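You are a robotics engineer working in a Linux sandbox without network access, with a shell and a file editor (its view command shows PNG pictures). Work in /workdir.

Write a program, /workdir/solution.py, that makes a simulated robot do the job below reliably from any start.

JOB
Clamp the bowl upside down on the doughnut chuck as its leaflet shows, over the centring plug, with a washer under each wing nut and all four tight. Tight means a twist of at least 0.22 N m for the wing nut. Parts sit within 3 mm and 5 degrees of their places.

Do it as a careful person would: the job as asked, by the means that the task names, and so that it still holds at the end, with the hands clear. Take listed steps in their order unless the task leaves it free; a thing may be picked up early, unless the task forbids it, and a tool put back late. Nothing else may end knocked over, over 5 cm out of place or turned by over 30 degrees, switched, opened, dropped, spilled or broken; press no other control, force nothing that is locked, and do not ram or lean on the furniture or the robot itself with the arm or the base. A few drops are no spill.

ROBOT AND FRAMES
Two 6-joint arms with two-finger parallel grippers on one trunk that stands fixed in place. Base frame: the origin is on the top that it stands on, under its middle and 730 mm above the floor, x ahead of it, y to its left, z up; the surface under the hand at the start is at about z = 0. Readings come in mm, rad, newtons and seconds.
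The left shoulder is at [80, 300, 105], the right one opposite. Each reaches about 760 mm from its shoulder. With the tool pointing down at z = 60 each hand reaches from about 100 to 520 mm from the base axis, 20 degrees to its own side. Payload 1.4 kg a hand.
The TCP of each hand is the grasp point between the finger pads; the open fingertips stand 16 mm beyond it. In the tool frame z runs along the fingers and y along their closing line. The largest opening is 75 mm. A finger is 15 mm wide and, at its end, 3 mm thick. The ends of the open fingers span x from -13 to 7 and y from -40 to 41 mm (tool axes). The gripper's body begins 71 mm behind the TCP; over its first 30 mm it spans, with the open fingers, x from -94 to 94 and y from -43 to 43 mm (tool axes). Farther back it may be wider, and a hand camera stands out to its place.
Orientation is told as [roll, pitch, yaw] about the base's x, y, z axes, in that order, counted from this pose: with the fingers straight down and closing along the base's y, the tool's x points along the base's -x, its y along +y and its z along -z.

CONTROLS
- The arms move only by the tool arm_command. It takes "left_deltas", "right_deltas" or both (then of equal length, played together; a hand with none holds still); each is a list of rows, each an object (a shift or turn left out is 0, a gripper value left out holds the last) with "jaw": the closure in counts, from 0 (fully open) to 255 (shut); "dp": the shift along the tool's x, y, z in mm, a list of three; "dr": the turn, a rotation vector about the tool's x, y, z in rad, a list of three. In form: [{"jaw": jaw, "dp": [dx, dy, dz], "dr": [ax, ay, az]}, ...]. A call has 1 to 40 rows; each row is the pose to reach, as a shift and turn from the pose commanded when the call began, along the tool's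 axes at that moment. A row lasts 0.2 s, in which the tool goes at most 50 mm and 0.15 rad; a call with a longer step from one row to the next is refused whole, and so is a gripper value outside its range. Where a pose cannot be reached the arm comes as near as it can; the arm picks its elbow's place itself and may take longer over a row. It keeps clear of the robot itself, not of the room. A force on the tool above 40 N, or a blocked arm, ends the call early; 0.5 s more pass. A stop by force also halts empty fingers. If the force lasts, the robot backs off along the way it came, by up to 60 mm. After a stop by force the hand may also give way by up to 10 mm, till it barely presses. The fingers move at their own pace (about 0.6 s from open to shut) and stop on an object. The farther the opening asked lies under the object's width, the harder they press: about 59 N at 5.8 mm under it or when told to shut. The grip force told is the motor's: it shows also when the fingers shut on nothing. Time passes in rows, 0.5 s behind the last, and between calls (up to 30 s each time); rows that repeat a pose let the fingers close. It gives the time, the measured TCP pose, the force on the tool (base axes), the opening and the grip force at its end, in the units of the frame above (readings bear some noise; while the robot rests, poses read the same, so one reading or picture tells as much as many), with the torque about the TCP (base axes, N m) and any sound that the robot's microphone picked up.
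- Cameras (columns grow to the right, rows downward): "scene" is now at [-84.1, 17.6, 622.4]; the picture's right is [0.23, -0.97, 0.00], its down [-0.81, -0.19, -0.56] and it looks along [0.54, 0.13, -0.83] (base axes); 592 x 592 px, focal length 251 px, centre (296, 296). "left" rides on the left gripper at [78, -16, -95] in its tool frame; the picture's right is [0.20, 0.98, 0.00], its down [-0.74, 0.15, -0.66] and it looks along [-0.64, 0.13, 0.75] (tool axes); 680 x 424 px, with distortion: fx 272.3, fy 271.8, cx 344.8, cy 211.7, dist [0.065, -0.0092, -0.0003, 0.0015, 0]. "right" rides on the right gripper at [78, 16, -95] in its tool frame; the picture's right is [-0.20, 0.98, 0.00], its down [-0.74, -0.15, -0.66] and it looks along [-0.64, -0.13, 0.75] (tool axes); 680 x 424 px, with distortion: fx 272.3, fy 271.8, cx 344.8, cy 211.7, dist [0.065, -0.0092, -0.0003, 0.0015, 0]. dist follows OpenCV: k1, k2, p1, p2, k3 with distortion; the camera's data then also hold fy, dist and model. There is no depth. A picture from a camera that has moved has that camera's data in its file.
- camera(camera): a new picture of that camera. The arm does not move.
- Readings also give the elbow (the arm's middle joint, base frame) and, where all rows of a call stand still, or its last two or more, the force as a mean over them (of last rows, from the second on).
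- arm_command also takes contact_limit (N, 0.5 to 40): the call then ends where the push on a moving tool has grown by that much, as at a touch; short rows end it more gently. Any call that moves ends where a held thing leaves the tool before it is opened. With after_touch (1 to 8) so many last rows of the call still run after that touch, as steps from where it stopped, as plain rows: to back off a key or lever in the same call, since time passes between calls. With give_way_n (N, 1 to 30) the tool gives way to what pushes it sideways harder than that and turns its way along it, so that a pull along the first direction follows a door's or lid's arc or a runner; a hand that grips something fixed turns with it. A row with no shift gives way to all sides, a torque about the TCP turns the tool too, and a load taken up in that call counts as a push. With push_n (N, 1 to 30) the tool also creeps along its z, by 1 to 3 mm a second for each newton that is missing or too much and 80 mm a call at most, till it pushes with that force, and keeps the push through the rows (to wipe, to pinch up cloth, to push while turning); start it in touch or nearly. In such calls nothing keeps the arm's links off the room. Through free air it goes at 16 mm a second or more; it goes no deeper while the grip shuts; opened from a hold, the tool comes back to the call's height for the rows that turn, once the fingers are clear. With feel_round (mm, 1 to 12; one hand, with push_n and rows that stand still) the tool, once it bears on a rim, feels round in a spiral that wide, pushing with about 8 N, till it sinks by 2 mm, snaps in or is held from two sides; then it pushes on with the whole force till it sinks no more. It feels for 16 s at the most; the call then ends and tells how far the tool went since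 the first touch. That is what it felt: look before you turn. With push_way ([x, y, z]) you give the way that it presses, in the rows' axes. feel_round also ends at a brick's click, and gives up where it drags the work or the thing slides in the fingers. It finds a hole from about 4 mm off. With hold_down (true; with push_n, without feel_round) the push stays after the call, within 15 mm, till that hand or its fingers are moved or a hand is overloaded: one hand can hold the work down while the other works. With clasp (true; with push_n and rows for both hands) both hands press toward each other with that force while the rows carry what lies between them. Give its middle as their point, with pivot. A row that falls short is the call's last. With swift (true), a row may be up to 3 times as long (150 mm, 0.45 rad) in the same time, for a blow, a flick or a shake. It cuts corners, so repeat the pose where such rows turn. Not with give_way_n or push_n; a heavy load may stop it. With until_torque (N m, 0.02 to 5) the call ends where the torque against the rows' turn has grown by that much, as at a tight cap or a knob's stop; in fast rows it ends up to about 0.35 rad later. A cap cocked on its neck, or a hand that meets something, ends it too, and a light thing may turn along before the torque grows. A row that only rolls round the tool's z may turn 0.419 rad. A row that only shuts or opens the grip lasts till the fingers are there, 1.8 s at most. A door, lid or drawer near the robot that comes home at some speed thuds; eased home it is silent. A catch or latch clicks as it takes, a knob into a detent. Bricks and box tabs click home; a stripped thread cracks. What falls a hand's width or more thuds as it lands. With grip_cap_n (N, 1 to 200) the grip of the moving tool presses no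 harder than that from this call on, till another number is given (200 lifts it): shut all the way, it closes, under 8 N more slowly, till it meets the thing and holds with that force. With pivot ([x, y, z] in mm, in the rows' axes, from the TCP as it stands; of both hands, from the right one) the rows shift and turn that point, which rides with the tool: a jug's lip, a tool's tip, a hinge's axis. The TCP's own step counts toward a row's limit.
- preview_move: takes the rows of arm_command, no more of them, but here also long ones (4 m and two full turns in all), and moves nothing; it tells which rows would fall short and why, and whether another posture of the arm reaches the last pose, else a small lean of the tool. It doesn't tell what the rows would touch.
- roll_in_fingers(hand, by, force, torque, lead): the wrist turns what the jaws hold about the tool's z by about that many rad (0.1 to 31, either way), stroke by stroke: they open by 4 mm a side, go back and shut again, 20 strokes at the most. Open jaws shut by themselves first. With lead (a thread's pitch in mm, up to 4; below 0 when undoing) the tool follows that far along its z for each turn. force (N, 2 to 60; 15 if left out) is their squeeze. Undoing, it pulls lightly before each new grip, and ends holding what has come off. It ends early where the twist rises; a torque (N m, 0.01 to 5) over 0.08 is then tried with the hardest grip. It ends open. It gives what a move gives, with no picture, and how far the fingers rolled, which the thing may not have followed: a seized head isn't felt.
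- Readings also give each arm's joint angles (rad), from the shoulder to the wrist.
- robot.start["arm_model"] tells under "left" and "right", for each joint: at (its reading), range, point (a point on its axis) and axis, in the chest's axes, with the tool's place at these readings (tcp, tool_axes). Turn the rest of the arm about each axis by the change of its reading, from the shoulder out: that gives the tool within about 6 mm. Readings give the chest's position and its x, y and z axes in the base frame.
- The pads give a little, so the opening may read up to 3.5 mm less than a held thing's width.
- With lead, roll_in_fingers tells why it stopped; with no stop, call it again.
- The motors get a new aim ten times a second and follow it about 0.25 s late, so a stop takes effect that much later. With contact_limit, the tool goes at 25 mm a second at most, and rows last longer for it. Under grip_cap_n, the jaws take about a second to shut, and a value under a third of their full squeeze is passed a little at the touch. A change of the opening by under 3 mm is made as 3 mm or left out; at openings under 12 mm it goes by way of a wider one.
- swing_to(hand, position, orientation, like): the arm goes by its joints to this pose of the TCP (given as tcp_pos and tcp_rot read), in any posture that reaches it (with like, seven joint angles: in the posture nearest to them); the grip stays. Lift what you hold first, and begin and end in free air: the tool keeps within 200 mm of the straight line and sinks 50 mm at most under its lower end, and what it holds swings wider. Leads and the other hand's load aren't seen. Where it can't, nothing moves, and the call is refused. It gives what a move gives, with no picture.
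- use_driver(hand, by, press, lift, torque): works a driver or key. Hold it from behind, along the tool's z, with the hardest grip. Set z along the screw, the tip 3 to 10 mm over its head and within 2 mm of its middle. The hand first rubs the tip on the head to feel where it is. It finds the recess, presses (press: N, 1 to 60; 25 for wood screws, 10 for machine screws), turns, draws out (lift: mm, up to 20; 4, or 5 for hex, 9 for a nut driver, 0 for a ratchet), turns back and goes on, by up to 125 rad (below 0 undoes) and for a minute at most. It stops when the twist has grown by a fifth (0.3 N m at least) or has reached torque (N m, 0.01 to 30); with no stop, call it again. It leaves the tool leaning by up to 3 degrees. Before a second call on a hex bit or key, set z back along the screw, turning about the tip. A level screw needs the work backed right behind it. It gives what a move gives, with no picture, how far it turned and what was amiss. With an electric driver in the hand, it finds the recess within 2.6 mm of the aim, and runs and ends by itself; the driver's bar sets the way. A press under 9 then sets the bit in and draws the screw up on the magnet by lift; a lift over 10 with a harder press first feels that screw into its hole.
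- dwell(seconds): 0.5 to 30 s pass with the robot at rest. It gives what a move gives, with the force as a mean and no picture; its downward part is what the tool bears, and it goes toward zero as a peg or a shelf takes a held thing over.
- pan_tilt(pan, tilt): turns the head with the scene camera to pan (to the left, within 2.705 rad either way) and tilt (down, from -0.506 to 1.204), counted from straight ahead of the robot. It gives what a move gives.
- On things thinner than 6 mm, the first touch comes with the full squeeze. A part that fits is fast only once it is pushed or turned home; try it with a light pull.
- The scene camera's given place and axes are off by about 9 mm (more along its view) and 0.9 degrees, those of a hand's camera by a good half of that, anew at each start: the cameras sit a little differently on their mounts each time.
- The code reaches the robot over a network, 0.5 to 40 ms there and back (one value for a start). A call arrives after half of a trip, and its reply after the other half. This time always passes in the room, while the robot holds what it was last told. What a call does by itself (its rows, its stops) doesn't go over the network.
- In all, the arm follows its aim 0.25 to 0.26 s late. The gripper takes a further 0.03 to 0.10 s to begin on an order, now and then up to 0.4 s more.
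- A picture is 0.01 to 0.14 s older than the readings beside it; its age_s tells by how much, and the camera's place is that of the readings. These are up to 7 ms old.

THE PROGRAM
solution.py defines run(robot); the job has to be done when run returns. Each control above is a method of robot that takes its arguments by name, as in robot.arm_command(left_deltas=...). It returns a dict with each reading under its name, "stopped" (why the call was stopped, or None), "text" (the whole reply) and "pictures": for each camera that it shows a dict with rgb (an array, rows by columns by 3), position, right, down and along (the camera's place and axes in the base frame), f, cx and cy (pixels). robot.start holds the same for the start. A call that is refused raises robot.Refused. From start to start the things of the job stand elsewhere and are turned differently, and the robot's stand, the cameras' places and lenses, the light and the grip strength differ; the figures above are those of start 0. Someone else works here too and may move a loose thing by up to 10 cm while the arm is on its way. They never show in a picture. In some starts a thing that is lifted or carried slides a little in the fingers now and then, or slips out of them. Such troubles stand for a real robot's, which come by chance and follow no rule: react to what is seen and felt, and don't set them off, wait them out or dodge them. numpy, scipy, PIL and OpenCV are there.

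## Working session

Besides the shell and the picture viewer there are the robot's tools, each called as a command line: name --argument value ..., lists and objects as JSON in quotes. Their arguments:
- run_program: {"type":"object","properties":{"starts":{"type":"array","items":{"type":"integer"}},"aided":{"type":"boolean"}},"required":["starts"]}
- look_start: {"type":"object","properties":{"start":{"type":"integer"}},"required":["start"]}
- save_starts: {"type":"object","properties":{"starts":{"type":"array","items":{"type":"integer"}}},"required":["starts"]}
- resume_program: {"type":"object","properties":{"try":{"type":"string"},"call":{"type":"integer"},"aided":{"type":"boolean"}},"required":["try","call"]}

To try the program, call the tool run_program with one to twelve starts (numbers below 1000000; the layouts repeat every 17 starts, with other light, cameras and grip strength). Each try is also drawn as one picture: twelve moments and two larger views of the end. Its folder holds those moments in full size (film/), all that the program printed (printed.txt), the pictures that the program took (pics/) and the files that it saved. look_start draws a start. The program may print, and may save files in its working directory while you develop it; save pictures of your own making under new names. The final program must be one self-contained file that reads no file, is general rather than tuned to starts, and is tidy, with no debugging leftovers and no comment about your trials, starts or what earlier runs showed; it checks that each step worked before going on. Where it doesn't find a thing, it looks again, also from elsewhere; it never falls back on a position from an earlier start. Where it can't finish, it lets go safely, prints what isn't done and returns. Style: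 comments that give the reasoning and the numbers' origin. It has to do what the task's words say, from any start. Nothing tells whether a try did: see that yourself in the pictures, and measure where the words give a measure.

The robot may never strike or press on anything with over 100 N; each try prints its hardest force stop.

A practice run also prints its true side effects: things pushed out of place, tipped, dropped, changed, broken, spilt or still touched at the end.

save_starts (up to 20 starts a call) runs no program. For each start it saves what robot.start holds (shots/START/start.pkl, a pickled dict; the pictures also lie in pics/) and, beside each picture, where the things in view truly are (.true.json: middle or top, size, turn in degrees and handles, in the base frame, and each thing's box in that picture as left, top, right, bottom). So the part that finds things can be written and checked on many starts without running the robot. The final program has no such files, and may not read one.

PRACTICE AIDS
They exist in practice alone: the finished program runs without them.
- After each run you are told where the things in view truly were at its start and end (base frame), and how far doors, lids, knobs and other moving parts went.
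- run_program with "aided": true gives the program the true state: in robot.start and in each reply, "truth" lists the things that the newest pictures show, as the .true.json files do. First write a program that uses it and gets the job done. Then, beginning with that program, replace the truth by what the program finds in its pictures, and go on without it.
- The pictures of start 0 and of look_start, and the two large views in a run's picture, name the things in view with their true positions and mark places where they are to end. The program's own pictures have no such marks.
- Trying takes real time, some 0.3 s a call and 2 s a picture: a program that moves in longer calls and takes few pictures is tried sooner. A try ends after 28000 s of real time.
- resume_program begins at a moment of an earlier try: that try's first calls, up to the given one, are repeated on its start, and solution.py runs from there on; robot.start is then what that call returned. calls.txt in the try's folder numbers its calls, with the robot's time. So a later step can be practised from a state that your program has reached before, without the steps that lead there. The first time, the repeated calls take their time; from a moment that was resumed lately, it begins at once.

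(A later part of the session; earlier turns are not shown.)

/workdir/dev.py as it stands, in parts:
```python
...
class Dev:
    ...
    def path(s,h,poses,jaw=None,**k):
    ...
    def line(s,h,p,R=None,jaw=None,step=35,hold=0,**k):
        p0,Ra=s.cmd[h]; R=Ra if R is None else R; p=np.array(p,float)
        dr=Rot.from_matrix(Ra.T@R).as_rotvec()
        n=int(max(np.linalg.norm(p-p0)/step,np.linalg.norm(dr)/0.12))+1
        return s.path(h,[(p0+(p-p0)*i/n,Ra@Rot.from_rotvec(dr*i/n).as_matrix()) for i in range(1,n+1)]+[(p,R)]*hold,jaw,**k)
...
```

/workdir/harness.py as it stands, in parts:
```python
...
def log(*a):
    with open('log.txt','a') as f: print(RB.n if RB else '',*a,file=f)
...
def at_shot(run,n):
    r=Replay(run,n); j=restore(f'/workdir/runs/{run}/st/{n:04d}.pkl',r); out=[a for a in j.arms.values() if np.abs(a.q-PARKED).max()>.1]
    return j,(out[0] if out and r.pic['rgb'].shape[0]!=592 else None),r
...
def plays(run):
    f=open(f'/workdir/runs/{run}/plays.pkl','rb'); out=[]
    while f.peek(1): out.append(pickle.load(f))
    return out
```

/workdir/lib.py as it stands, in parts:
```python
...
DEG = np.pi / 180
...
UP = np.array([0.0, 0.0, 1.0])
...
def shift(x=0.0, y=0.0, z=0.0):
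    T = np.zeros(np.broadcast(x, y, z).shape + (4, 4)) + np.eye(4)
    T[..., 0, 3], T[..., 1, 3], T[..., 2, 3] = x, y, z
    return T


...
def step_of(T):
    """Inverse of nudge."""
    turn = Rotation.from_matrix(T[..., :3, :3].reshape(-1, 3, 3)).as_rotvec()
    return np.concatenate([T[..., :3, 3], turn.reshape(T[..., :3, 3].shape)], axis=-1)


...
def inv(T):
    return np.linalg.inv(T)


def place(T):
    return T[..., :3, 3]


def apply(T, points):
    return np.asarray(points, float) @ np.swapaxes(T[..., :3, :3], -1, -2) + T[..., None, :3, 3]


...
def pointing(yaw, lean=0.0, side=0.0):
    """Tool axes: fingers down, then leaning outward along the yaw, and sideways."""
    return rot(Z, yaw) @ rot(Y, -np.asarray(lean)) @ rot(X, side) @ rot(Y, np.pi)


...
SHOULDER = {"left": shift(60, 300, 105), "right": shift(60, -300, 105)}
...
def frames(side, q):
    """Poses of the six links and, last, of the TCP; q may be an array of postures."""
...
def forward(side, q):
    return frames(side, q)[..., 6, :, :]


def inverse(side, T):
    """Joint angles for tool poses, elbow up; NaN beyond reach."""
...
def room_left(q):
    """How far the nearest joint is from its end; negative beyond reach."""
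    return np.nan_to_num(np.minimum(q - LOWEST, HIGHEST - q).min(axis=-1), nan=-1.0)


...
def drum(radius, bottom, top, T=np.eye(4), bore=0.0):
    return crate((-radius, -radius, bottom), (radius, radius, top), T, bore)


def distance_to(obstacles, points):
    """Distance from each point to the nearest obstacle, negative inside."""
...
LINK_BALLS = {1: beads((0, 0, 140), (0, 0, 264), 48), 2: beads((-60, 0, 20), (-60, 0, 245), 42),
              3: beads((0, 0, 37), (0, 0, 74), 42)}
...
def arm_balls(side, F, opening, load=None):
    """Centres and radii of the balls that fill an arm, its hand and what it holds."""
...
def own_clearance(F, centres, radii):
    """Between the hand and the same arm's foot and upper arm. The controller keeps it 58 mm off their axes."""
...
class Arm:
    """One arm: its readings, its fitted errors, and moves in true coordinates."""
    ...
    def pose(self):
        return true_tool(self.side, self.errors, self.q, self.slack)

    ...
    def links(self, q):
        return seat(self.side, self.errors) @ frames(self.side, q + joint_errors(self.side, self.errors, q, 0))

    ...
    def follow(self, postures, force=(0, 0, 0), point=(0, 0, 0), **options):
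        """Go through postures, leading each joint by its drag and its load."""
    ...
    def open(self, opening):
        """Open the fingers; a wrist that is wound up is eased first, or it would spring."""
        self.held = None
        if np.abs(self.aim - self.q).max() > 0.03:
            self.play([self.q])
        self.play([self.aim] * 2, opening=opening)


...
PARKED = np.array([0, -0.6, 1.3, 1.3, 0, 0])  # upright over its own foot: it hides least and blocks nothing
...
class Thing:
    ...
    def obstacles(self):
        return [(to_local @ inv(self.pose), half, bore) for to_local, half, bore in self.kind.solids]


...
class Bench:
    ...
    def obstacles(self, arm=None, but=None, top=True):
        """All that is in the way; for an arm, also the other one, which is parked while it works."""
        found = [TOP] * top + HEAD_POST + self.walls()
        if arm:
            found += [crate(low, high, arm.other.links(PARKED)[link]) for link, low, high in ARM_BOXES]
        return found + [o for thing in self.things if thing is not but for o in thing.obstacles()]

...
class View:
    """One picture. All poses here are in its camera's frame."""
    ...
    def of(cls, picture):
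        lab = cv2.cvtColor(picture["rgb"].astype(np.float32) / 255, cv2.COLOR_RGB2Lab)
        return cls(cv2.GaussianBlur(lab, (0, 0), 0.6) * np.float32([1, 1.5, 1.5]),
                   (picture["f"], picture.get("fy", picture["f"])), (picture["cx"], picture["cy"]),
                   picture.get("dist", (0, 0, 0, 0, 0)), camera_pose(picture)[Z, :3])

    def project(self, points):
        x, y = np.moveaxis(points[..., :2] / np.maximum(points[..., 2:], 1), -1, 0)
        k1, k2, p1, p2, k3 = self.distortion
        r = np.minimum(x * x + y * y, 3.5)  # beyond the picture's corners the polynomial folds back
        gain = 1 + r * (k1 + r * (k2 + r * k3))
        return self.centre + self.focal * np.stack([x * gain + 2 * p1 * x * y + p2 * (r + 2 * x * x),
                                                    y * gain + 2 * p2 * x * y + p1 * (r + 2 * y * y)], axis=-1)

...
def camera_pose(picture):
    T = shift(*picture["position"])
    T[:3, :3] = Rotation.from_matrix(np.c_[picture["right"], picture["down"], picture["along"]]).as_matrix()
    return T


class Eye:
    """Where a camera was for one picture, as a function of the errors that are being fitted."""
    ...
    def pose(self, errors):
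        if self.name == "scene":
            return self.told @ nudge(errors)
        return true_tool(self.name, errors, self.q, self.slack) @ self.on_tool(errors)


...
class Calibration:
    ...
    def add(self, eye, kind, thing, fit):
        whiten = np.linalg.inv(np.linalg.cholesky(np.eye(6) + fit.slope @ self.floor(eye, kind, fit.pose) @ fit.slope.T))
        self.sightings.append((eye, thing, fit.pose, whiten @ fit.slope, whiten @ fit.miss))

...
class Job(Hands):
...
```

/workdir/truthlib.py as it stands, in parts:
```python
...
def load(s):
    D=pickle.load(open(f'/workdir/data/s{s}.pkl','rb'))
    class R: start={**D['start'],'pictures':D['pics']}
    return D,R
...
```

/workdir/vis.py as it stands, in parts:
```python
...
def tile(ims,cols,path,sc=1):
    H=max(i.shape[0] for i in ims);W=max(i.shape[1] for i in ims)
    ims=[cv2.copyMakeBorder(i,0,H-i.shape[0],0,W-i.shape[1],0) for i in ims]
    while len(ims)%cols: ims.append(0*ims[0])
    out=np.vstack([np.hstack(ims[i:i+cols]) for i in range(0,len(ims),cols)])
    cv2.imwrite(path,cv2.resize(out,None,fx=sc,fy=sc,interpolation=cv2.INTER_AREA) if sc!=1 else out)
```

```bash
cd /workdir; f(){ grep -v " look \| settle " runs/$1/log.txt | awk -v a=$2 -v b=$3 '$1>=a && $1<=b' | cut -c1-${4:-330}; echo; }; f 038_start20 10 19; f 038_start20 605 652;  f 038_start28 615 644; f 038_start26 440 473
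```

```text
18 SETBACK the left arm has not arrived

605 stroke right 35 -> 35 z 93.7 twist 0.11 0.13 w 36.8
608 drive 0 1670 -> 1670 False z 94.9 yaw -20 seen 1 (105.0, -19.0)
608 MARK next 11 after fitting wing nut 1 robot 1061s cpu 32s
608 plan left wing nut [223.72 187.96  15.6 ] lean 44 w 37.8 -> ('[133.37 -78.05  26.18] lean 35', 'tilt 16')
615 shut 37.8 21.7 [225.46 187.56  15.36] lean 46
619 in hand [-0.11 -1.    0.3 ] [1.5  1.03 0.62] vs truth [ 2.33 -0.69  0.74]
620   > ['the left forearm leant on something, up to 11 N', 'stopped in row 4 (left hand): the arm was blocked (forearm on something outside); the commanded pose is now the measured one'] [1.023, 0.494, 0.0, 1.791, 0.909, 0.951, 1.566] [-0.01, -0.599, 0.0, 1.304, 1.293, 1.566, -0.005]
620 SETBACK the left arm stopped short (stopped in row 4 (left hand): the arm was blocked (forearm on 
622 in hand [-0.04 -0.14 -0.  ] [ 0.1  -1.24  0.4 ] vs truth [ 1.8  -0.09  0.4 ]
629 plan left wing nut [172.35  87.55  15.51] lean 45 w 37.8 -> ('[153.37 -58.05  26.18] lean 35', 'tilt 16')
632   > ["left hand out of reach, approached as far as the arm can: row 1 (row 1: the arm would meet the robot's body; short by 12.0 mm and 0.017 rad)"] [1.075, -0.681, 0.0, 2.702, 0.335, 1.56, 0.037] [-0.012, -0.599, 0.0, 1.304, 1.293, 1.566, -0.007]
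633 SETBACK the left arm stopped short (out of reach)
635 plan left wing nut [172.89  85.79  15.93] lean 37 w 37.8 -> ('[151.83 -58.94  25.78] lean 35', 'tilt 24')
638   > ["left hand out of reach, approached as far as the arm can: row 3 (row 3: the arm would meet the robot's body; short by 9.0 mm and 0.0 rad)"] [1.08, -0.518, 0.0, 2.642, 0.365, 1.564, 0.045] [-0.012, -0.599, 0.0, 1.304, 1.293, 1.566, -0.007]
640   > ["left hand out of reach, approached as far as the arm can: row 1 (row 1: the arm would meet the robot's body; short by 9.0 mm and 0.017 rad)"] [1.08, -0.515, 0.0, 2.644, 0.353, 1.564, 0.045] [-0.012, -0.599, 0.0, 1.304, 1.293, 1.566, -0.007]
642   > ["left hand out of reach, approached as far as the arm can: row 1 (row 1: the arm would meet the robot's body; short by 11.0 mm and 0.017 rad)"] [1.079, -0.515, 0.0, 2.648, 0.347, 1.564, 0.045] [-0.012, -0.599, 0.0, 1.304, 1.293, 1.566, -0.007]
644   > ["left hand out of reach, approached as far as the arm can: row 1 (row 1: the arm would meet the robot's body; short by 12.0 mm and 0.017 rad)"] [1.079, -0.515, 0.0, 2.648, 0.344, 1.562, 0.045] [-0.012, -0.599, 0.0, 1.304, 1.293, 1.566, -0.007]
646   > ["left hand out of reach, approached as far as the arm can: row 1 (row 1: the arm would meet the robot's body; short by 12.0 mm and 0.017 rad)"] [1.079, -0.513, 0.0, 2.648, 0.342, 1.564, 0.045] [-0.012, -0.599, 0.0, 1.304, 1.293, 1.566, -0.007]
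648   > ["left hand out of reach, approached as far as the arm can: row 1 (row 1: the arm would meet the robot's body; short by 12.0 mm and 0.017 rad)"] [1.08, -0.513, 0.0, 2.648, 0.342, 1.564, 0.045] [-0.012, -0.599, 0.0, 1.304, 1.293, 1.566, -0.007]
650   > ["left hand out of reach, approached as far as the arm can: row 1 (row 1: the arm would meet the robot's body; short by 5.0 mm and 0.0 rad)"] [1.079, -0.511, 0.0, 2.648, 0.342, 1.564, 0.045] [-0.012, -0.599, 0.0, 1.304, 1.293, 1.566, -0.007]
651 SETBACK the left arm stopped short (out of reach)

615 stroke right 165 -> 165 z 97.3 twist 0.04 0.13 w 12.9
618 shut 12.6 56.5 [ 248.89 -441.41  118.85] lean 3
619 stroke right 165 -> 165 z 96.7 twist 0.07 0.08 w 12.3
622 shut 12.9 56.2 [ 248.9  -441.5   117.36] lean 3
623 stroke right 165 -> 165 z 96.0 twist 0.04 0.15 w 12.9
626 shut 12.6 55.9 [ 249.08 -441.06  117.24] lean 2
627 stroke right 165 -> 165 z 95.4 twist 0.09 0.09 w 12.3
630 shut 12.9 55.8 [ 248.82 -440.95  117.12] lean 3
631 stroke right 47 -> 47 z 95.2 twist 0.15 0.12 w 12.9
634 drive 1 1862 -> 1862 False z 94.6 yaw 43 seen 1 (105.0, -137.0)
634 MARK next 12 after fitting wing nut 2 robot 1279s cpu 12s
634 plan right wing nut [ 204.49 -182.95   14.95] lean 44 w 37.8 -> ('[291.95 -63.37  26.18] lean 35', 'tilt 16')
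635   > ["right hand out of reach, approached as far as the arm can: row 20 (row 20: the arm would meet the robot's body; short by 17.0 mm and 0.052 rad)"] [0.021, -0.599, 0.0, 1.297, 1.302, 1.587, 0.007] [0.909, -0.902, 0.0, 2.684, 0.627, 1.878, 0.332]
636 SETBACK the right arm stopped short (out of reach)
638 plan right wing nut [ 204.49 -182.95   14.95] lean 44 w 37.8 -> ('[291.95 -63.37  26.18] lean 35', 'tilt 16')
639   > ["right hand out of reach, approached as far as the arm can: row 13 (row 13: the arm would meet the robot's body; short by 20.0 mm and 0.087 rad)"] [0.021, -0.599, 0.0, 1.297, 1.302, 1.587, 0.007] [0.909, -0.946, 0.0, 2.691, 0.632, 1.887, 0.351]
640 SETBACK the right arm stopped short (out of reach)
642 plan right wing nut [ 204.49 -182.95   14.95] lean 44 w 37.8 -> ('[291.95 -63.37  26.18] lean 35', 'tilt 16')
643   > ["right hand out of reach, approached as far as the arm can: row 11 (row 11: the arm would meet the robot's body; short by 34.0 mm and 0.14 rad)"] [0.021, -0.599, 0.0, 1.297, 1.302, 1.587, 0.007] [0.915, -0.995, 0.0, 2.681, 0.644, 1.92, 0.358]
644 SETBACK the right arm stopped short (out of reach)

443 plan left wing nut [120.87  85.19  14.97] lean 45 w 37.8 -> ('[153.37 -38.05  26.18] lean 35', 'tilt 16')
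449 shut 37.9 21.8 [124.23  82.6   16.06] lean 46
451   > ["left hand out of reach, approached as far as the arm can: row 39 (row 39: the arm can't take that pose from this posture; short by 16.0 mm and 0.035 rad)"] [0.911, -0.55, 0.0, 0.977, 0.731, 1.688, 1.878] [-0.005, -0.599, 0.0, 1.299, 1.302, 1.569, 0.002]
452 SETBACK the left arm stopped short (out of reach)
455 in hand [-0.86 -0.4   0.07] [ 0.25  0.06 -0.1 ] vs truth [0.79 0.76 1.52]
462 plan left wing nut [121.47 106.72  16.52] lean 37 w 37.8 -> ('[131.83 -78.94  25.78] lean 35', 'tilt 24')
463   > ["left hand out of reach, approached as far as the arm can: row 10 (row 10: the arm would meet the robot's body; short by 4.0 mm and 0.157 rad)"] [1.124, -0.553, 0.0, 2.496, 0.71, 1.375, 0.014] [-0.005, -0.599, 0.0, 1.3, 1.302, 1.567, 0.002]
465 SETBACK the left arm has not arrived
467 plan left wing nut [121.47 106.72  16.52] lean 37 w 37.8 -> ('[131.83 -78.94  25.78] lean 35', 'tilt 24')
468   > ["left hand out of reach, approached as far as the arm can: row 4 (row 4: the arm would meet the robot's body; short by 6.0 mm and 0.052 rad)"] [0.941, -0.73, 0.0, 2.66, 0.496, 1.311, -0.012] [-0.007, -0.599, 0.0, 1.3, 1.302, 1.567, 0.002]
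469 SETBACK the left arm stopped short (out of reach)
471 plan left wing nut [121.47 106.72  16.52] lean 37 w 37.8 -> ('[131.83 -78.94  25.78] lean 35', 'tilt 24')
472   > ["left hand out of reach, approached as far as the arm can: row 1 (row 1: the arm would meet the robot's body; short by 14.0 mm and 0.07 rad)"] [0.96, -0.742, 0.0, 2.562, 0.604, 1.319, -0.023] [-0.007, -0.599, 0.0, 1.3, 1.302, 1.567, 0.002]
473 SETBACK the left arm stopped short (out of reach)
```

```bash
cd /workdir; f(){ cat runs/$1/log.txt | awk -v a=$2 -v b=$3 '$1>=a && $1<=b' | cut -c1-${4:-230}; echo; }; f 038_start30 237 300; cat sv.py; ls runs/038_start30/st | tr '\n' ' ' | grep -o "02[3-9][0-9].jpg" | tr '\n' ' '
```

```text
237 look right leafl 0.54 ring 0.89 bowl 0.64 washe 0.88 washe 0.92 | miss
237 seated washer [-56.48  56.86  90.49] tilt 0.6 (array([ 0.68, -0.65, -0.06]), 2)
237 MARK next 8 after fitting washer 2 robot 466s cpu 2s
237 plan right washer [  46.63 -151.84   30.79] lean 12 w 22.9 -> None
238   > ["right hand out of reach, approached as far as the arm can: row 14 (row 14: the arm would meet the robot's body; short by 5.0 mm and 0.017 rad)"] [0.016, -0.602, 0.0, 1.297, 1.307, 1.588, 0.009] [2.084, -0.421, 0.0, 2.398
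240 look right peg b 0.75 washe 0.93 washe 0.86 | miss
241   > ["right hand out of reach, approached as far as the arm can: row 3 (row 3: the arm would meet the robot's body; short by 7.0 mm and 0.0 rad)"] [0.016, -0.602, 0.0, 1.297, 1.307, 1.588, 0.009] [2.105, -0.396, 0.0, 2.459, 1.
243   > ["right hand out of reach, approached as far as the arm can: row 1 (row 1: the arm would meet the robot's body; short by 12.0 mm and 0.017 rad)"] [0.016, -0.602, 0.0, 1.297, 1.307, 1.588, 0.009] [2.11, -0.393, 0.0, 2.466, 
245   > ["right hand out of reach, approached as far as the arm can: row 1 (row 1: the arm would meet the robot's body; short by 7.0 mm and 0.017 rad)"] [0.016, -0.602, 0.0, 1.297, 1.307, 1.588, 0.009] [2.117, -0.375, 0.0, 2.48, 1
247   > ["right hand out of reach, approached as far as the arm can: row 1 (row 1: the arm would meet the robot's body; short by 5.0 mm and 0.017 rad)"] [0.016, -0.602, 0.0, 1.297, 1.307, 1.588, 0.009] [2.117, -0.375, 0.0, 2.487, 
249   > ["right hand out of reach, approached as far as the arm can: row 1 (row 1: the arm would meet the robot's body; short by 5.0 mm and 0.017 rad)"] [0.016, -0.602, 0.0, 1.297, 1.307, 1.588, 0.009] [2.115, -0.372, 0.0, 2.489, 
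251   > ["right hand out of reach, approached as far as the arm can: row 1 (row 1: the arm would meet the robot's body; short by 4.0 mm and 0.017 rad)"] [0.016, -0.602, 0.0, 1.297, 1.307, 1.588, 0.009] [2.115, -0.365, 0.0, 2.489, 
252 settle 0.82 in 10
253   > ["right hand out of reach, approached as far as the arm can: row 1 (row 1: the arm would meet the robot's body; short by 4.0 mm and 0.0 rad)"] [0.016, -0.602, 0.0, 1.297, 1.307, 1.588, 0.009] [2.117, -0.365, 0.0, 2.491, 1.
255   > ["right hand out of reach, approached as far as the arm can: row 1 (row 1: the arm would meet the robot's body; short by 16.0 mm and 0.017 rad)"] [0.016, -0.602, 0.0, 1.297, 1.307, 1.588, 0.009] [2.117, -0.365, 0.0, 2.491,
257   > ["right hand out of reach, approached as far as the arm can: row 1 (row 1: the arm would meet the robot's body; short by 15.0 mm and 0.017 rad)"] [0.016, -0.602, 0.0, 1.297, 1.307, 1.588, 0.009] [2.117, -0.365, 0.0, 2.491,
259   > ["right hand out of reach, approached as far as the arm can: row 1 (row 1: the arm would meet the robot's body; short by 15.0 mm and 0.017 rad)"] [0.016, -0.602, 0.0, 1.297, 1.307, 1.588, 0.009] [2.117, -0.363, 0.0, 2.491,
260 settle 2.01 in 6
261 shut 0.0 37.2 [  45.76 -150.23   44.23] lean 12
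263 close look washer [  47.43 -152.01   17.89]
266 look left peg b 0.95 washe 0.95 washe 0.95 | miss
266 SETBACK the fingers closed to 0 mm on the washer
268 plan right washer [  46.55 -152.21   30.29] lean 12 w 22.9 -> None
271 look right peg b 0.74 washe 0.93 washe 0.86 | miss
272   > ["right hand out of reach, approached as far as the arm can: row 3 (row 3: the arm would meet the robot's body; short by 6.0 mm and 0.0 rad)"] [0.01, -0.606, 0.0, 1.304, 1.3, 1.581, 0.005] [2.108, -0.374, 0.0, 2.482, 1.141
274   > ["right hand out of reach, approached as far as the arm can: row 1 (row 1: the arm would meet the robot's body; short by 5.0 mm and 0.0 rad)"] [0.01, -0.606, 0.0, 1.304, 1.3, 1.581, 0.005] [2.112, -0.372, 0.0, 2.484, 1.136
276   > ["right hand out of reach, approached as far as the arm can: row 1 (row 1: the arm would meet the robot's body; short by 6.0 mm and 0.0 rad)"] [0.01, -0.606, 0.0, 1.304, 1.3, 1.581, 0.005] [2.112, -0.372, 0.0, 2.485, 1.133
278   > ["right hand out of reach, approached as far as the arm can: row 1 (row 1: the arm would meet the robot's body; short by 6.0 mm and 0.017 rad)"] [0.01, -0.606, 0.0, 1.304, 1.3, 1.581, 0.005] [2.114, -0.372, 0.0, 2.485, 1.1
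280   > ["right hand out of reach, approached as far as the arm can: row 1 (row 1: the arm would meet the robot's body; short by 5.0 mm and 0.0 rad)"] [0.01, -0.606, 0.0, 1.304, 1.3, 1.581, 0.005] [2.114, -0.37, 0.0, 2.489, 1.126,
282   > ["right hand out of reach, approached as far as the arm can: row 1 (row 1: the arm would meet the robot's body; short by 3.0 mm and 0.0 rad)"] [0.01, -0.606, 0.0, 1.304, 1.3, 1.581, 0.005] [2.115, -0.37, 0.0, 2.491, 1.124,
283 settle 1.36 in 10
284   > ["right hand out of reach, approached as far as the arm can: row 1 (row 1: the arm would meet the robot's body; short by 4.0 mm and 0.0 rad)"] [0.01, -0.606, 0.0, 1.304, 1.3, 1.581, 0.005] [2.117, -0.37, 0.0, 2.492, 1.119,
286   > ["right hand out of reach, approached as far as the arm can: row 1 (row 1: the arm would meet the robot's body; short by 13.0 mm and 0.017 rad)"] [0.01, -0.606, 0.0, 1.304, 1.3, 1.581, 0.005] [2.117, -0.37, 0.0, 2.496, 1.1
288   > ["right hand out of reach, approached as far as the arm can: row 1 (row 1: the arm would meet the robot's body; short by 11.0 mm and 0.017 rad)"] [0.01, -0.606, 0.0, 1.304, 1.3, 1.581, 0.005] [2.115, -0.368, 0.0, 2.503, 1.
290   > ["right hand out of reach, approached as far as the arm can: row 1 (row 1: the arm would meet the robot's body; short by 12.0 mm and 0.017 rad)"] [0.01, -0.606, 0.0, 1.304, 1.3, 1.581, 0.005] [2.115, -0.368, 0.0, 2.503, 1.
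291 settle 3.09 in 6
292 shut 0.0 20.1 [  45.24 -149.48   41.29] lean 12
294 close look washer [  47.62 -151.92   17.73]
296 look right peg b 0.82 washe 0.93 washe 0.90 | miss
296 SETBACK the fingers closed to 0 mm on the washer
298 plan right washer [  45.53 -152.82   30.17] lean 12 w 22.9 -> None
299   > ["right hand out of reach, approached as far as the arm can: row 29 (row 29: the arm would meet the robot's body; short by 5.0 mm and 0.035 rad)"] [0.01, -0.606, 0.0, 1.306, 1.3, 1.581, 0.005] [2.037, -0.459, 0.0, 2.431, 1
300 SETBACK the right arm stopped short (out of reach)

# sv.py run n1 n2 ... : montage of annotated shots
import sys; from vis import *
a=sys.argv[2:]; sc=float(a.pop(0)) if '.' in a[0] else .55
ims=[cv2.imread(f'runs/{sys.argv[1]}/st/{int(n):04d}.jpg') for n in a]
for im,n in zip(ims,a): cv2.putText(im,n,(10,40),0,1.3,(0,255,255),3)
tile(ims,2 if len(ims)<5 else 3,'view/c.png',sc)
0235.jpg 0237.jpg 0240.jpg 0266.jpg 0271.jpg 0296.jpg 
```

```bash
cd /workdir; cat > t29.py <<'EOF'
from harness import *
import re,glob
def Q(side,a):
    m=-1 if side=='left' else 1; return np.array([m*a[0],a[1],a[3],a[4],m*(a[5]-np.pi/2),m*a[6]])
for run in sys.argv[1:]:
    seen=set()
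    for l in open(f'runs/{run}/log.txt'):
        if "robot's body" in l:
            side='left' if 'left hand out' in l else 'right'; a=eval(re.findall(r'\[[-\d., ]+\]',l)[-2 if side=='left' else -1]); q=Q(side,a)
            k=tuple(q.round(1))
            if k in seen: continue
            seen.add(k); F=frames(side,q); c,r=arm_balls(side,F,45); print(run,l.split()[0],side,q.round(2),own_clearance(F,c,r).round(1))
EOF
python3 t29.py 038_start20 038_start28 038_start30 038_start26; python3 - <<'EOF'
import sys; sys.path.insert(0,'/workdir')
from harness import *
j,_,r=at_shot('038_start20',619); a=j.arms['left']; q=np.array([-1.023,.494,1.791,.909,-(0.951-np.pi/2),-1.566]); F=a.links(q); print(place(F))
c,rr=arm_balls('left',F,38)
for t in j.things:
    d=distance_to(t.obstacles(),c)-rr
    if d.min()<60: print(t.kind.name,place(t.pose),d.min(),d.argmin(),c[d.argmin()])
for p in plays('038_start20'):
    if 14<=p[0]<=18: print(p[0],p[1],p[5]-p[6],p[-1])
for p in plays('038_start30'):
    if p[0] in (55,56,108,109): print(p[0],p[1],p[5]-p[6],p[6],p[-1])
EOF
grep -A3 -B3 "^62[0-2]" runs/038_start20/calls.txt | cut -c1-200
```

```text
038_start20 632 left [-1.08 -0.68  2.7   0.34  0.01 -0.04] 19.3
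038_start20 638 left [-1.08 -0.52  2.64  0.36  0.01 -0.04] 23.1
038_start20 642 left [-1.08 -0.52  2.65  0.35  0.01 -0.04] 25.3
038_start20 692 left [-1.09 -0.52  2.65  0.35 -0.01 -0.05] 24.7
038_start20 696 left [-1.09 -0.52  2.65  0.35 -0.   -0.05] 25.2
038_start20 740 left [-1.08 -0.52  2.65  0.33  0.01 -0.05] 27.3
038_start28 635 right [ 0.91 -0.9   2.68  0.63  0.31  0.33] -5.1
038_start28 639 right [ 0.91 -0.95  2.69  0.63  0.32  0.35] -4.6
038_start28 643 right [ 0.92 -1.    2.68  0.64  0.35  0.36] -5.3
038_start28 649 right [ 0.94 -0.9   2.73  0.62  0.35  0.37] -4.2
038_start30 238 right [ 2.08 -0.42  2.4   1.26  0.19 -1.18] 14.4
038_start30 241 right [ 2.1  -0.4   2.46  1.18  0.19 -1.16] 7.5
038_start30 245 right [ 2.12 -0.38  2.48  1.14  0.19 -1.15] 6.8
038_start30 299 right [ 2.04 -0.46  2.43  1.23  0.25 -1.09] 9.1
038_start30 303 right [ 2.11 -0.42  2.39  1.26  0.19 -1.14] 14.8
038_start30 330 right [ 2.09 -0.46  2.4   1.24  0.19 -1.1 ] 14.1
038_start30 342 right [ 2.12 -0.39  2.48  1.14  0.19 -1.15] 5.6
038_start30 365 right [ 2.12 -0.43  2.39  1.25  0.19 -1.12] 15.8
038_start26 463 left [-1.12 -0.55  2.5   0.71  0.2  -0.01] -8.5
038_start26 468 left [-0.94 -0.73  2.66  0.5   0.26  0.01] -4.6
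038_start26 472 left [-0.96 -0.74  2.56  0.6   0.25  0.02] -6.9
038_start26 476 left [-1.02 -0.74  2.5   0.68  0.22  0.05] -7.7
038_start26 480 left [-1.08 -0.74  2.47  0.73  0.19  0.07] -8.8
038_start26 484 left [-1.13 -0.73  2.45  0.76  0.16  0.08] -8.9
038_start26 488 left [-1.22 -0.8   2.56  0.58  0.09  0.13] -5.5
[[ 59.44 298.35 103.18]
 [ 69.85 281.28 103.3 ]
 [132.94 173.02 335.67]
 [250.74 -17.92 220.4 ]
 [249.66 -14.64 146.48]
 [249.66 -14.64 146.48]
 [135.75 -76.73  33.52]]
chuck [ 356.27 -134.71   -0.59] 16.41891860961914 118 [252.27 -62.89  48.52]
plug [ 356.43 -134.69   46.96] 58.010353088378906 118 [252.27 -62.89  48.52]
bowl [ 356.63 -134.4    47.54] 50.012290954589844 118 [252.27 -62.89  48.52]
ring [ 356.56 -134.23   79.12] 28.832901000976562 118 [252.27 -62.89  48.52]
washer [299.7  -78.58  90.26] 41.305519104003906 118 [252.27 -62.89  48.52]
wing nut [310.3  -66.82 101.88] 36.91844940185547 11 [249.66 -14.64 146.48]
wing nut [299.5  -77.73  94.9 ] 29.457054138183594 11 [249.66 -14.64 146.48]
15 left [-0. -0.  0.  0. -0.  0.] follow
17 left [-0.02  0.04 -0.02  0.06 -0.01 -0.08] follow
55 left [ 0.01  0.06 -0.08  0.03  0.    0.01] [-1.04  0.83  0.86  1.02 -0.18  1.89] follow
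108 right [ 0.    0.05 -0.08  0.04  0.    0.  ] [-0.23  1.03  0.78  0.27  0.02  0.03] follow
617 1089.8 s arm_command
618 1090.5 s arm_command
619 1090.6 s camera
620 1092.5 s arm_command
621 1100.0 s arm_command
622 1100.0 s camera
623 1101.9 s arm_command
624 1103.1 s arm_command
625 1104.0 s arm_command
```

```bash
cd /workdir; python3 sv.py 038_start20 0.55 619 622 >/dev/null; ls runs/038_start20/film | head -20
```

```text
00_0s.png
01_58s.png
02_98s.png
03_127s.png
04_199s.png
05_299s.png
06_416s.png
07_578s.png
08_800s.png
09_938s.png
10_1100s.png
11_1228s.png
```

View /workdir/runs/038_start20/film.png

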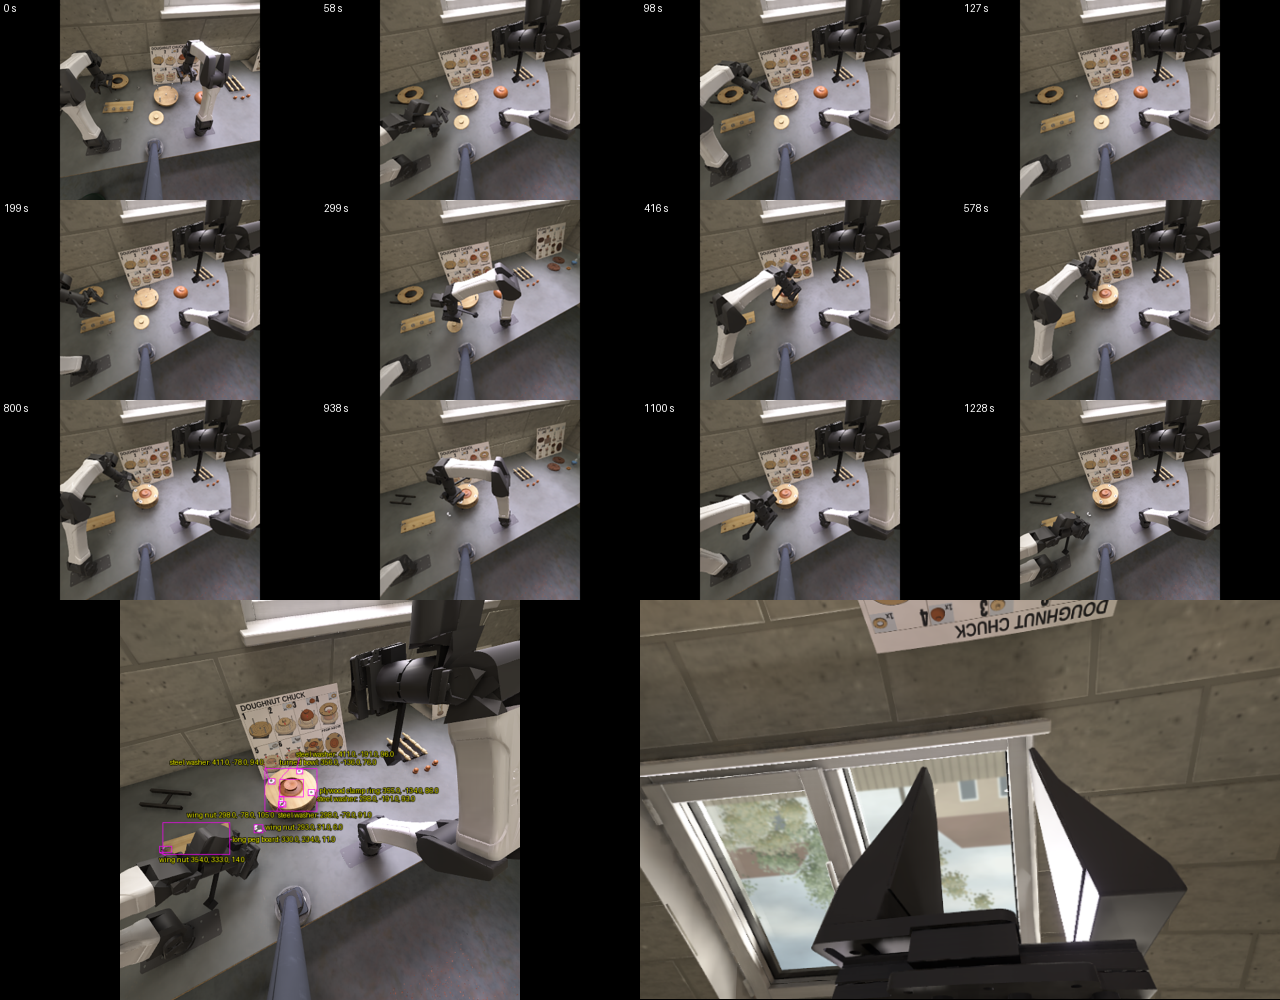

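```bash
cd /workdir; cat > t30.py <<'EOF'
from harness import *
ims=[]
for run,n in [(a.split(':')[0],int(a.split(':')[1])) for a in sys.argv[1:]]:
    j,arm,r=at_shot(run,n); im=bgr(r.pic,3); v=View.of(r.pic); E=Eye(r.pic,arm); back=inv(E.pose(j.calibration.errors[E.name]))
    for a in j.arms.values():
        if a is arm: continue
        F=a.links(a.q); c,rr=arm_balls(a.side,F,a.width); p=apply(back,c)
        for P,R in zip(p,rr):
            if P[2]>50 and R>10: cv2.circle(im,tuple((v.project(P)*3+1).astype(int)),int(3*R*v.focal[0]/P[2]),(0,255,0),1)
        for k in (3,4):
            for ax,col in enumerate(((0,0,255),(0,255,0),(255,0,0))):
                L=v.project(apply(back@F[k],[(0,0,0),np.eye(3)[ax]*60]))*3+1; cv2.line(im,*map(tuple,L.astype(int)),col,2)
        if a.side=='right': ctr=(v.project(apply(back,place(F[4:5]))[0])*3).astype(int)
    x,y=np.clip(ctr-400,0,np.array(im.shape[1::-1])-800); ims.append(cv2.convertScaleAbs(im[y:y+800,x:x+800],alpha=1.7))
tile(ims,2,'view/c.png',0.9)
EOF
ls runs/038_start20/st | head -8; python3 t30.py 038_start20:4 038_start20:6
```

```text
0004.pic
0004.pkl
0006.pic
0006.pkl
0008.jpg
0008.pic
0008.pkl
0010.jpg
```

View /workdir/view/c.png

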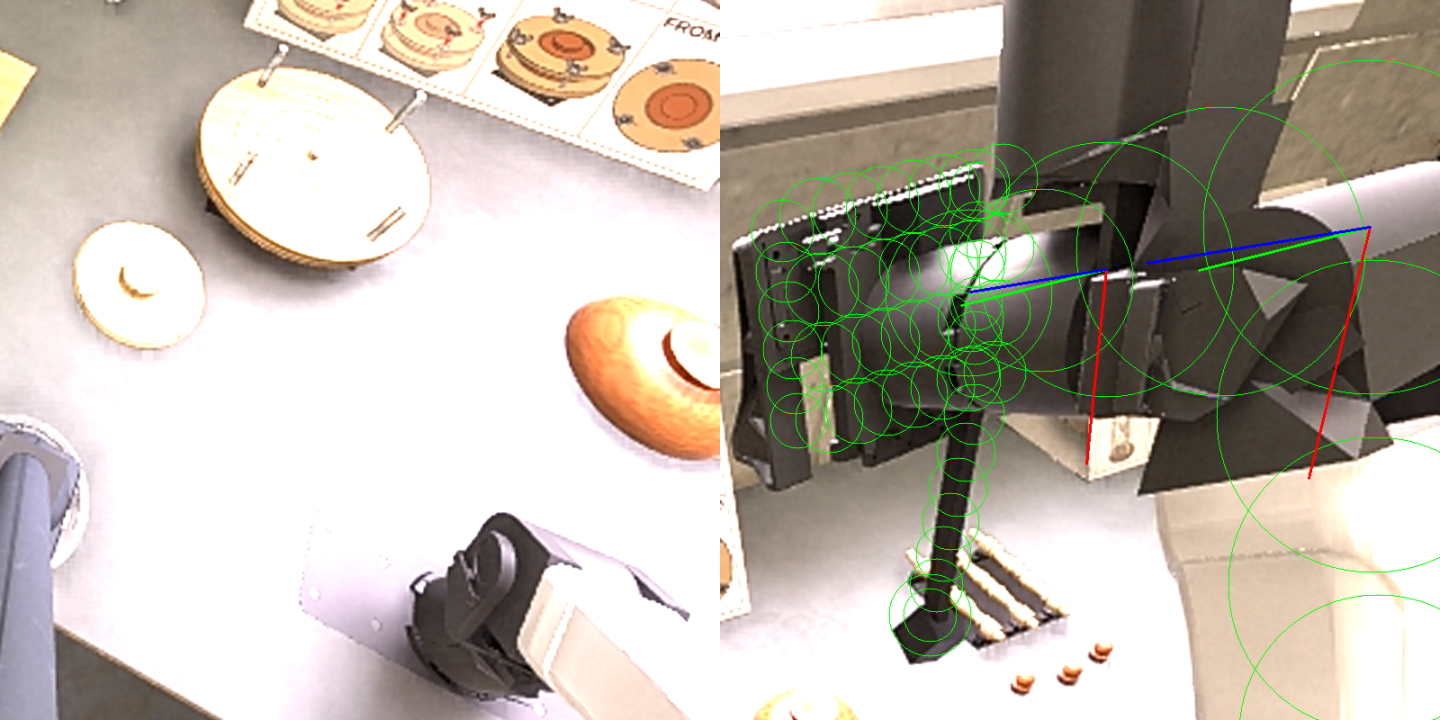

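```bash
cd /workdir; cat > t30.py <<'EOF'
from harness import *
ims=[]
for s,side in ((15,'left'),(15,'right'),(8,'right'),(13,'left'),(0,'right'),(4,'left')):
    st=pickle.load(open(f'shots/{s}/start.pkl','rb')); R=types.SimpleNamespace(start=st); a=Arm(R,side); pic=st['pictures']['scene']
    S=5; im=bgr(pic,S); v=View.of(pic); back=inv(camera_pose(pic)); F=a.links(a.q)
    pts=[(-x,0,74) for x in (0,40,60,80,100,120)]
    for P in v.project(apply(back@F[3],pts)): cv2.circle(im,tuple((P*S+2).astype(int)),3,(0,0,255),-1)
    for P in apply(back@F[3],[(-75,0,74),(-75,0,37),(0,0,0)]): cv2.circle(im,tuple((v.project(P)*S+2).astype(int)),int(S*35*v.focal[0]/P[2]),(0,255,0),1)
    ctr=(v.project(apply(back,place(F[4:5]))[0])*S).astype(int)
    x,y=np.clip(ctr-300,0,np.array(im.shape[1::-1])-600); ims.append(cv2.convertScaleAbs(im[y:y+600,x:x+600],alpha=1.8))
tile(ims,3,'view/c.png',0.8)
EOF
python3 t30.py
```

```text
(no output)
```

View /workdir/view/c.png

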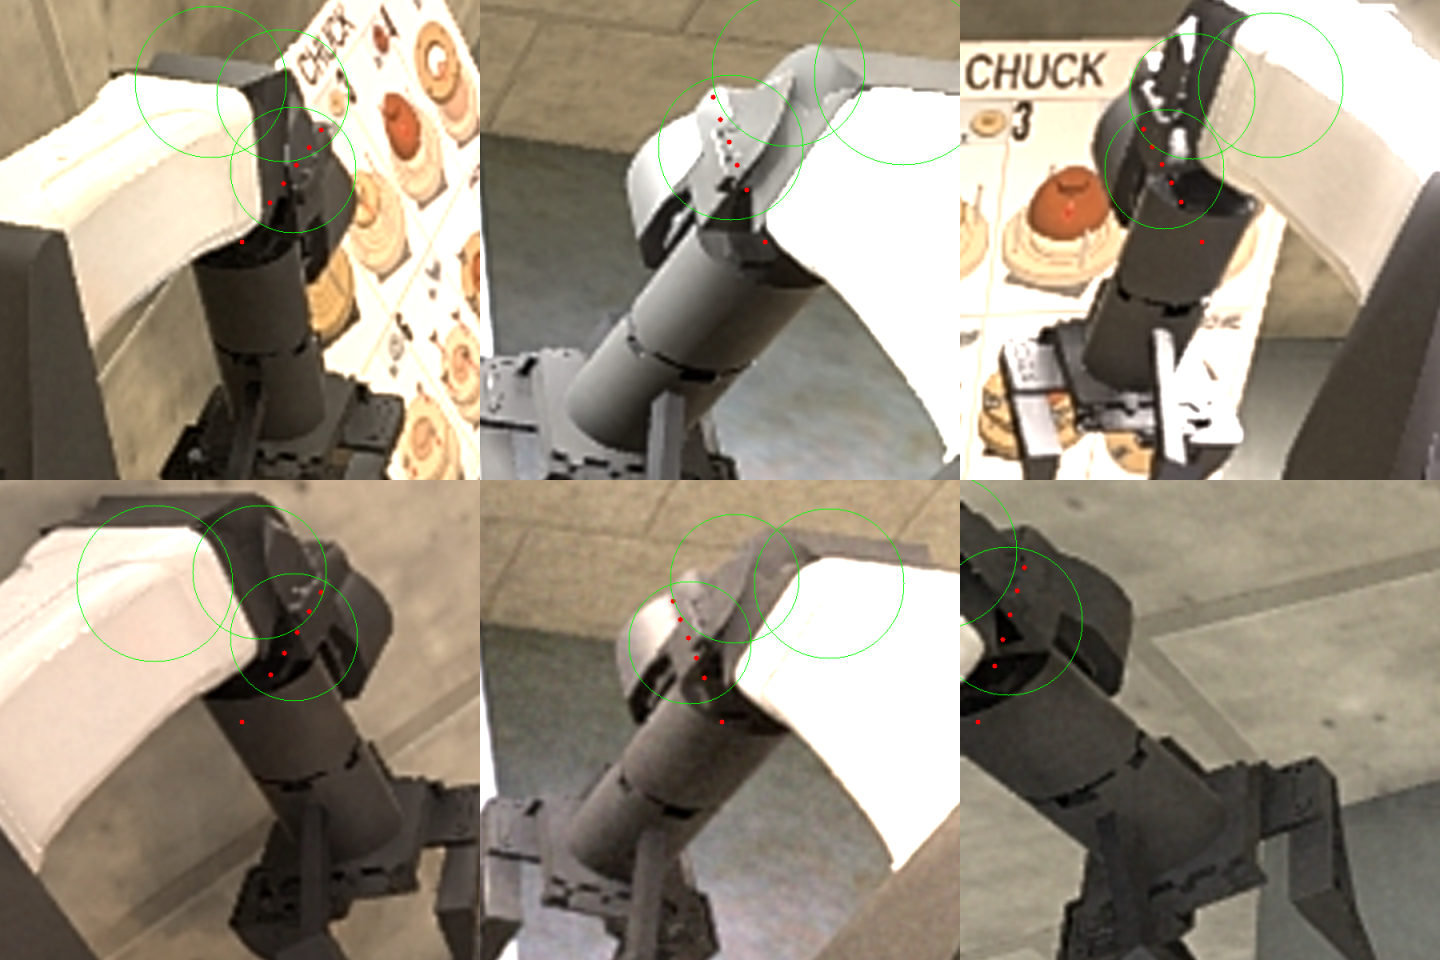

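```bash
cd /workdir; cat > solution.py <<'EOF'
import sys,re; sys.path.insert(0,'/workdir')
from harness import *
def run(robot):
    j=Job(robot); out=[]; rng=np.random.default_rng(int(abs(robot.start['left_tcp_pos'][0])*10))
    for a in j.arms.values(): a.follow([np.r_[a.q[0],PARKED[1:]],PARKED])
    for opening in (75,52,36,15):
      for side,a in j.arms.items():
        a.open(opening); S=place(SHOULDER[side])*[1,1,0]; n=0
        while n<190:
            mast=rng.random()<.25; C=np.zeros(3) if mast else S
            ang=rng.uniform(-1.6,1.6) if mast else rng.uniform(-2.3,2.3); d=np.array([np.cos(ang),np.sin(ang),0]); z=rng.choice([rng.uniform(10,50),rng.uniform(10,260)])
            R=rng.uniform(50,230); O=pointing(rng.uniform(-np.pi,np.pi),rng.uniform(-35,55)*DEG,rng.normal(0,.1))
            P=C+d*(R+np.arange(31,-1,-1)[:,None]*3)+z*UP; q=inverse(side,shift(*P.T)@O); ok=room_left(q)>0.02
            m=int(np.cumprod(ok).sum())
            if m<15: continue
            F=frames(side,q[:m]); c,r=arm_balls(side,F,opening); own=np.minimum(own_clearance(F,c,r),(distance_to([drum(55,0,700)],c)-r).min(1))
            if (c[...,2]-r).min()<-3 or own[0]<5 or own[-1]>25: continue
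            way=np.vstack([np.linspace(a.aim,q[0],9)[1:],q[:m]]); steps=step_of(inv(forward(side,a.aim))@forward(side,way))
            try: t=robot.preview_move(**{side+'_deltas':[{'dp':s[:3].tolist(),'dr':s[3:].tolist()} for s in steps]})['text']
            except robot.Refused as e: continue
            out.append((side,opening,way,t)); n+=1
    pickle.dump(out,open('self.pkl','wb'))
EOF
```

```text
(no output)
```

run_program --starts '[22,25]' --aided true

```text
start 22: the program ran to its end; ended at 27 s after 1530 calls; force stops 0; side effects: none; picture: runs/039_start22/film.png
truly, at the start (base frame, mm): centring plug middle [0.0, -549.0, 13.0], turned 157.0 degrees; turned bowl middle [241.0, -631.0, 28.0], turned -84.0 degrees; plywood clamp ring middle [374.0, -143.0, 6.0], turned 162.0 degrees; steel washer middle [91.0, 154.0, 19.0], turned -90.0 degrees; steel washer middle [91.0, 98.0, 19.0], turned -90.0 degrees; steel washer middle [91.0, 42.0, 19.0], turned -90.0 degrees; steel washer middle [91.0, -14.0, 19.0], turned -90.0 degrees; wing nut middle [122.0, 220.0, 6.0], turned 45.0 degrees; wing nut middle [70.0, -81.0, 6.0], turned -41.0 degrees; wing nut middle [160.0, -87.0, 6.0], turned 170.0 degrees; wing nut middle [148.0, -214.0, 6.0], turned -180.0 degrees; ring rest middle [305.0, 100.0, 8.0], turned -90.0 degrees; chuck leaflet middle [470.0, -564.0, 133.0], turned -92.0 degrees; long peg board middle [115.0, 70.0, 11.0], turned -90.0 degrees
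truly, at the end (base frame, mm): centring plug middle [0.0, -549.0, 13.0], turned 157.0 degrees; turned bowl middle [241.0, -631.0, 28.0], turned -84.0 degrees; plywood clamp ring middle [374.0, -143.0, 6.0], turned 162.0 degrees; steel washer middle [91.0, 154.0, 19.0], turned -90.0 degrees; steel washer middle [91.0, 98.0, 19.0], turned -90.0 degrees; steel washer middle [91.0, 42.0, 19.0], turned -90.0 degrees; steel washer middle [91.0, -14.0, 19.0], turned -90.0 degrees; wing nut middle [122.0, 220.0, 6.0], turned 45.0 degrees; wing nut middle [70.0, -81.0, 6.0], turned -41.0 degrees; wing nut middle [160.0, -87.0, 6.0], turned 170.0 degrees; wing nut middle [148.0, -214.0, 6.0], turned -180.0 degrees; ring rest middle [305.0, 100.0, 8.0], turned -90.0 degrees

start 25: the program ran to its end; ended at 70 s after 1531 calls; force stops 0; side effects: none; picture: runs/039_start25/film.png
truly, at the start (base frame, mm): centring plug middle [176.0, -192.0, 13.0], turned 177.0 degrees; turned bowl middle [344.0, -393.0, 28.0], turned 93.0 degrees; plywood clamp ring middle [611.0, 361.0, 17.0], turned 119.0 degrees; steel washer middle [237.0, 435.0, 19.0], turned -91.0 degrees; steel washer middle [236.0, 379.0, 19.0], turned -91.0 degrees; steel washer middle [236.0, 323.0, 19.0], turned -91.0 degrees; steel washer middle [235.0, 267.0, 19.0], turned -91.0 degrees; wing nut middle [144.0, 287.0, 6.0], turned -24.0 degrees; wing nut middle [413.0, 158.0, 6.0], turned -52.0 degrees; wing nut middle [161.0, 348.0, 6.0], turned -116.0 degrees; wing nut middle [360.0, 165.0, 6.0], turned 127.0 degrees; long peg board middle [260.0, 351.0, 11.0], turned -91.0 degrees; chuck leaflet middle [634.0, -260.0, 133.0], turned -90.0 degrees; turned spindle middle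 [413.0, -700.0, 21.0], turned -90.0 degrees; acorn finial middle [267.0, -686.0, 13.0], turned -90.0 degrees; ring rest middle [553.0, 298.0, 8.0], turned -102.0 degrees
truly, at the end (base frame, mm): centring plug middle [176.0, -192.0, 13.0], turned 177.0 degrees; turned bowl middle [344.0, -393.0, 28.0], turned 93.0 degrees; plywood clamp ring middle [611.0, 361.0, 17.0], turned 119.0 degrees; steel washer middle [237.0, 435.0, 19.0], turned -91.0 degrees; steel washer middle [236.0, 379.0, 19.0], turned -91.0 degrees; steel washer middle [236.0, 323.0, 19.0], turned -91.0 degrees; steel washer middle [235.0, 267.0, 19.0], turned -91.0 degrees; wing nut middle [144.0, 287.0, 6.0], turned -24.0 degrees; wing nut middle [413.0, 158.0, 6.0], turned -52.0 degrees; wing nut middle [161.0, 348.0, 6.0], turned -116.0 degrees; wing nut middle [360.0, 165.0, 6.0], turned 127.0 degrees; long peg board middle [260.0, 351.0, 11.0], turned -91.0 degrees
```

```bash
cd /workdir; cat > t31.py <<'EOF'
from lib import *
import pickle,re,collections
D=sum((pickle.load(open(f'runs/039_start{s}/self.pkl','rb')) for s in (22,25)),[])
B=[];G=[];cnt=collections.Counter()
for side,o,way,t in D:
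    m=re.search(r"row ([\d, ]+) \(row (\d+): ([^;]*); short by ([\d.]+) mm and ([\d.]+)",t)
    if not m: cnt['free']+=1; G.append((side,o,way[-1])); continue
    k=int(m[2])-1
    if k<10: cnt['early']+=1; continue
    cnt[m[3][:25]]+=1
    if 'body' in m[3]: B.append((side,o,way[k],float(m[4]),float(m[5])))
print(cnt); print(np.percentile([b[3] for b in B],[0,10,50,90,100]),np.percentile([b[4] for b in B],[0,10,50,90,100]))
pickle.dump((B,G),open('data/self3.pkl','wb'))
import cv2
# plot the camera centre and fingertip of boundary samples relative to the own foot
im=np.full((700,1400,3),255,np.uint8)
for side,o,q,d,ang in B:
    F=frames(side,q); c,r=arm_balls(side,F,o); nl=sum(map(len,LINK_BALLS.values())); c,r=c[nl:],r[nl:]
    S=place(SHOULDER[side]); m=1 if side=='right' else -1
    dm=np.hypot(c[:,0],c[:,1])-r; df=np.hypot(*(c-S)[:,:2].T)-r
    if dm.min()<df.min(): k=dm.argmin(); p=c[k]*[1,m,1]; p[:2]*=dm[k]/(dm[k]+r[k]); off=700
    else: k=df.argmin(); p=(c[k]-S*[1,1,0])*[1,m,1]; p[:2]*=df[k]/(df[k]+r[k]); off=0
    col=(0,0,255) if r[k]==20 else (0,160,0) if r[k]==15 else (255,0,0)
    cv2.circle(im,(int(off+200-p[1]*1.5),int(200-p[0]*1.5)),2,col,-1); cv2.circle(im,(int(off+420+np.hypot(*p[:2])*2),int(690-p[2]*1.8)),2,col,-1)
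for off in (0,700):
    for R in (50,100): cv2.circle(im,(off+200,200),int(R*1.5),(180,180,180),1); cv2.line(im,(off+420+2*R,0),(off+420+2*R,700),(180,180,180))
    for z in (0,100,200,300): cv2.line(im,(off+420,int(690-z*1.8)),(off+690,int(690-z*1.8)),(180,180,180))
cv2.imwrite('view/c.png',im)
EOF
python3 t31.py
```

```text
Counter({'the arm would meet the ro': 1433, 'free': 1377, 'early': 229, 'the arm would meet the ot': 1})
[3. 3. 4. 6. 7.] [0. 0. 0. 0. 0.]
```

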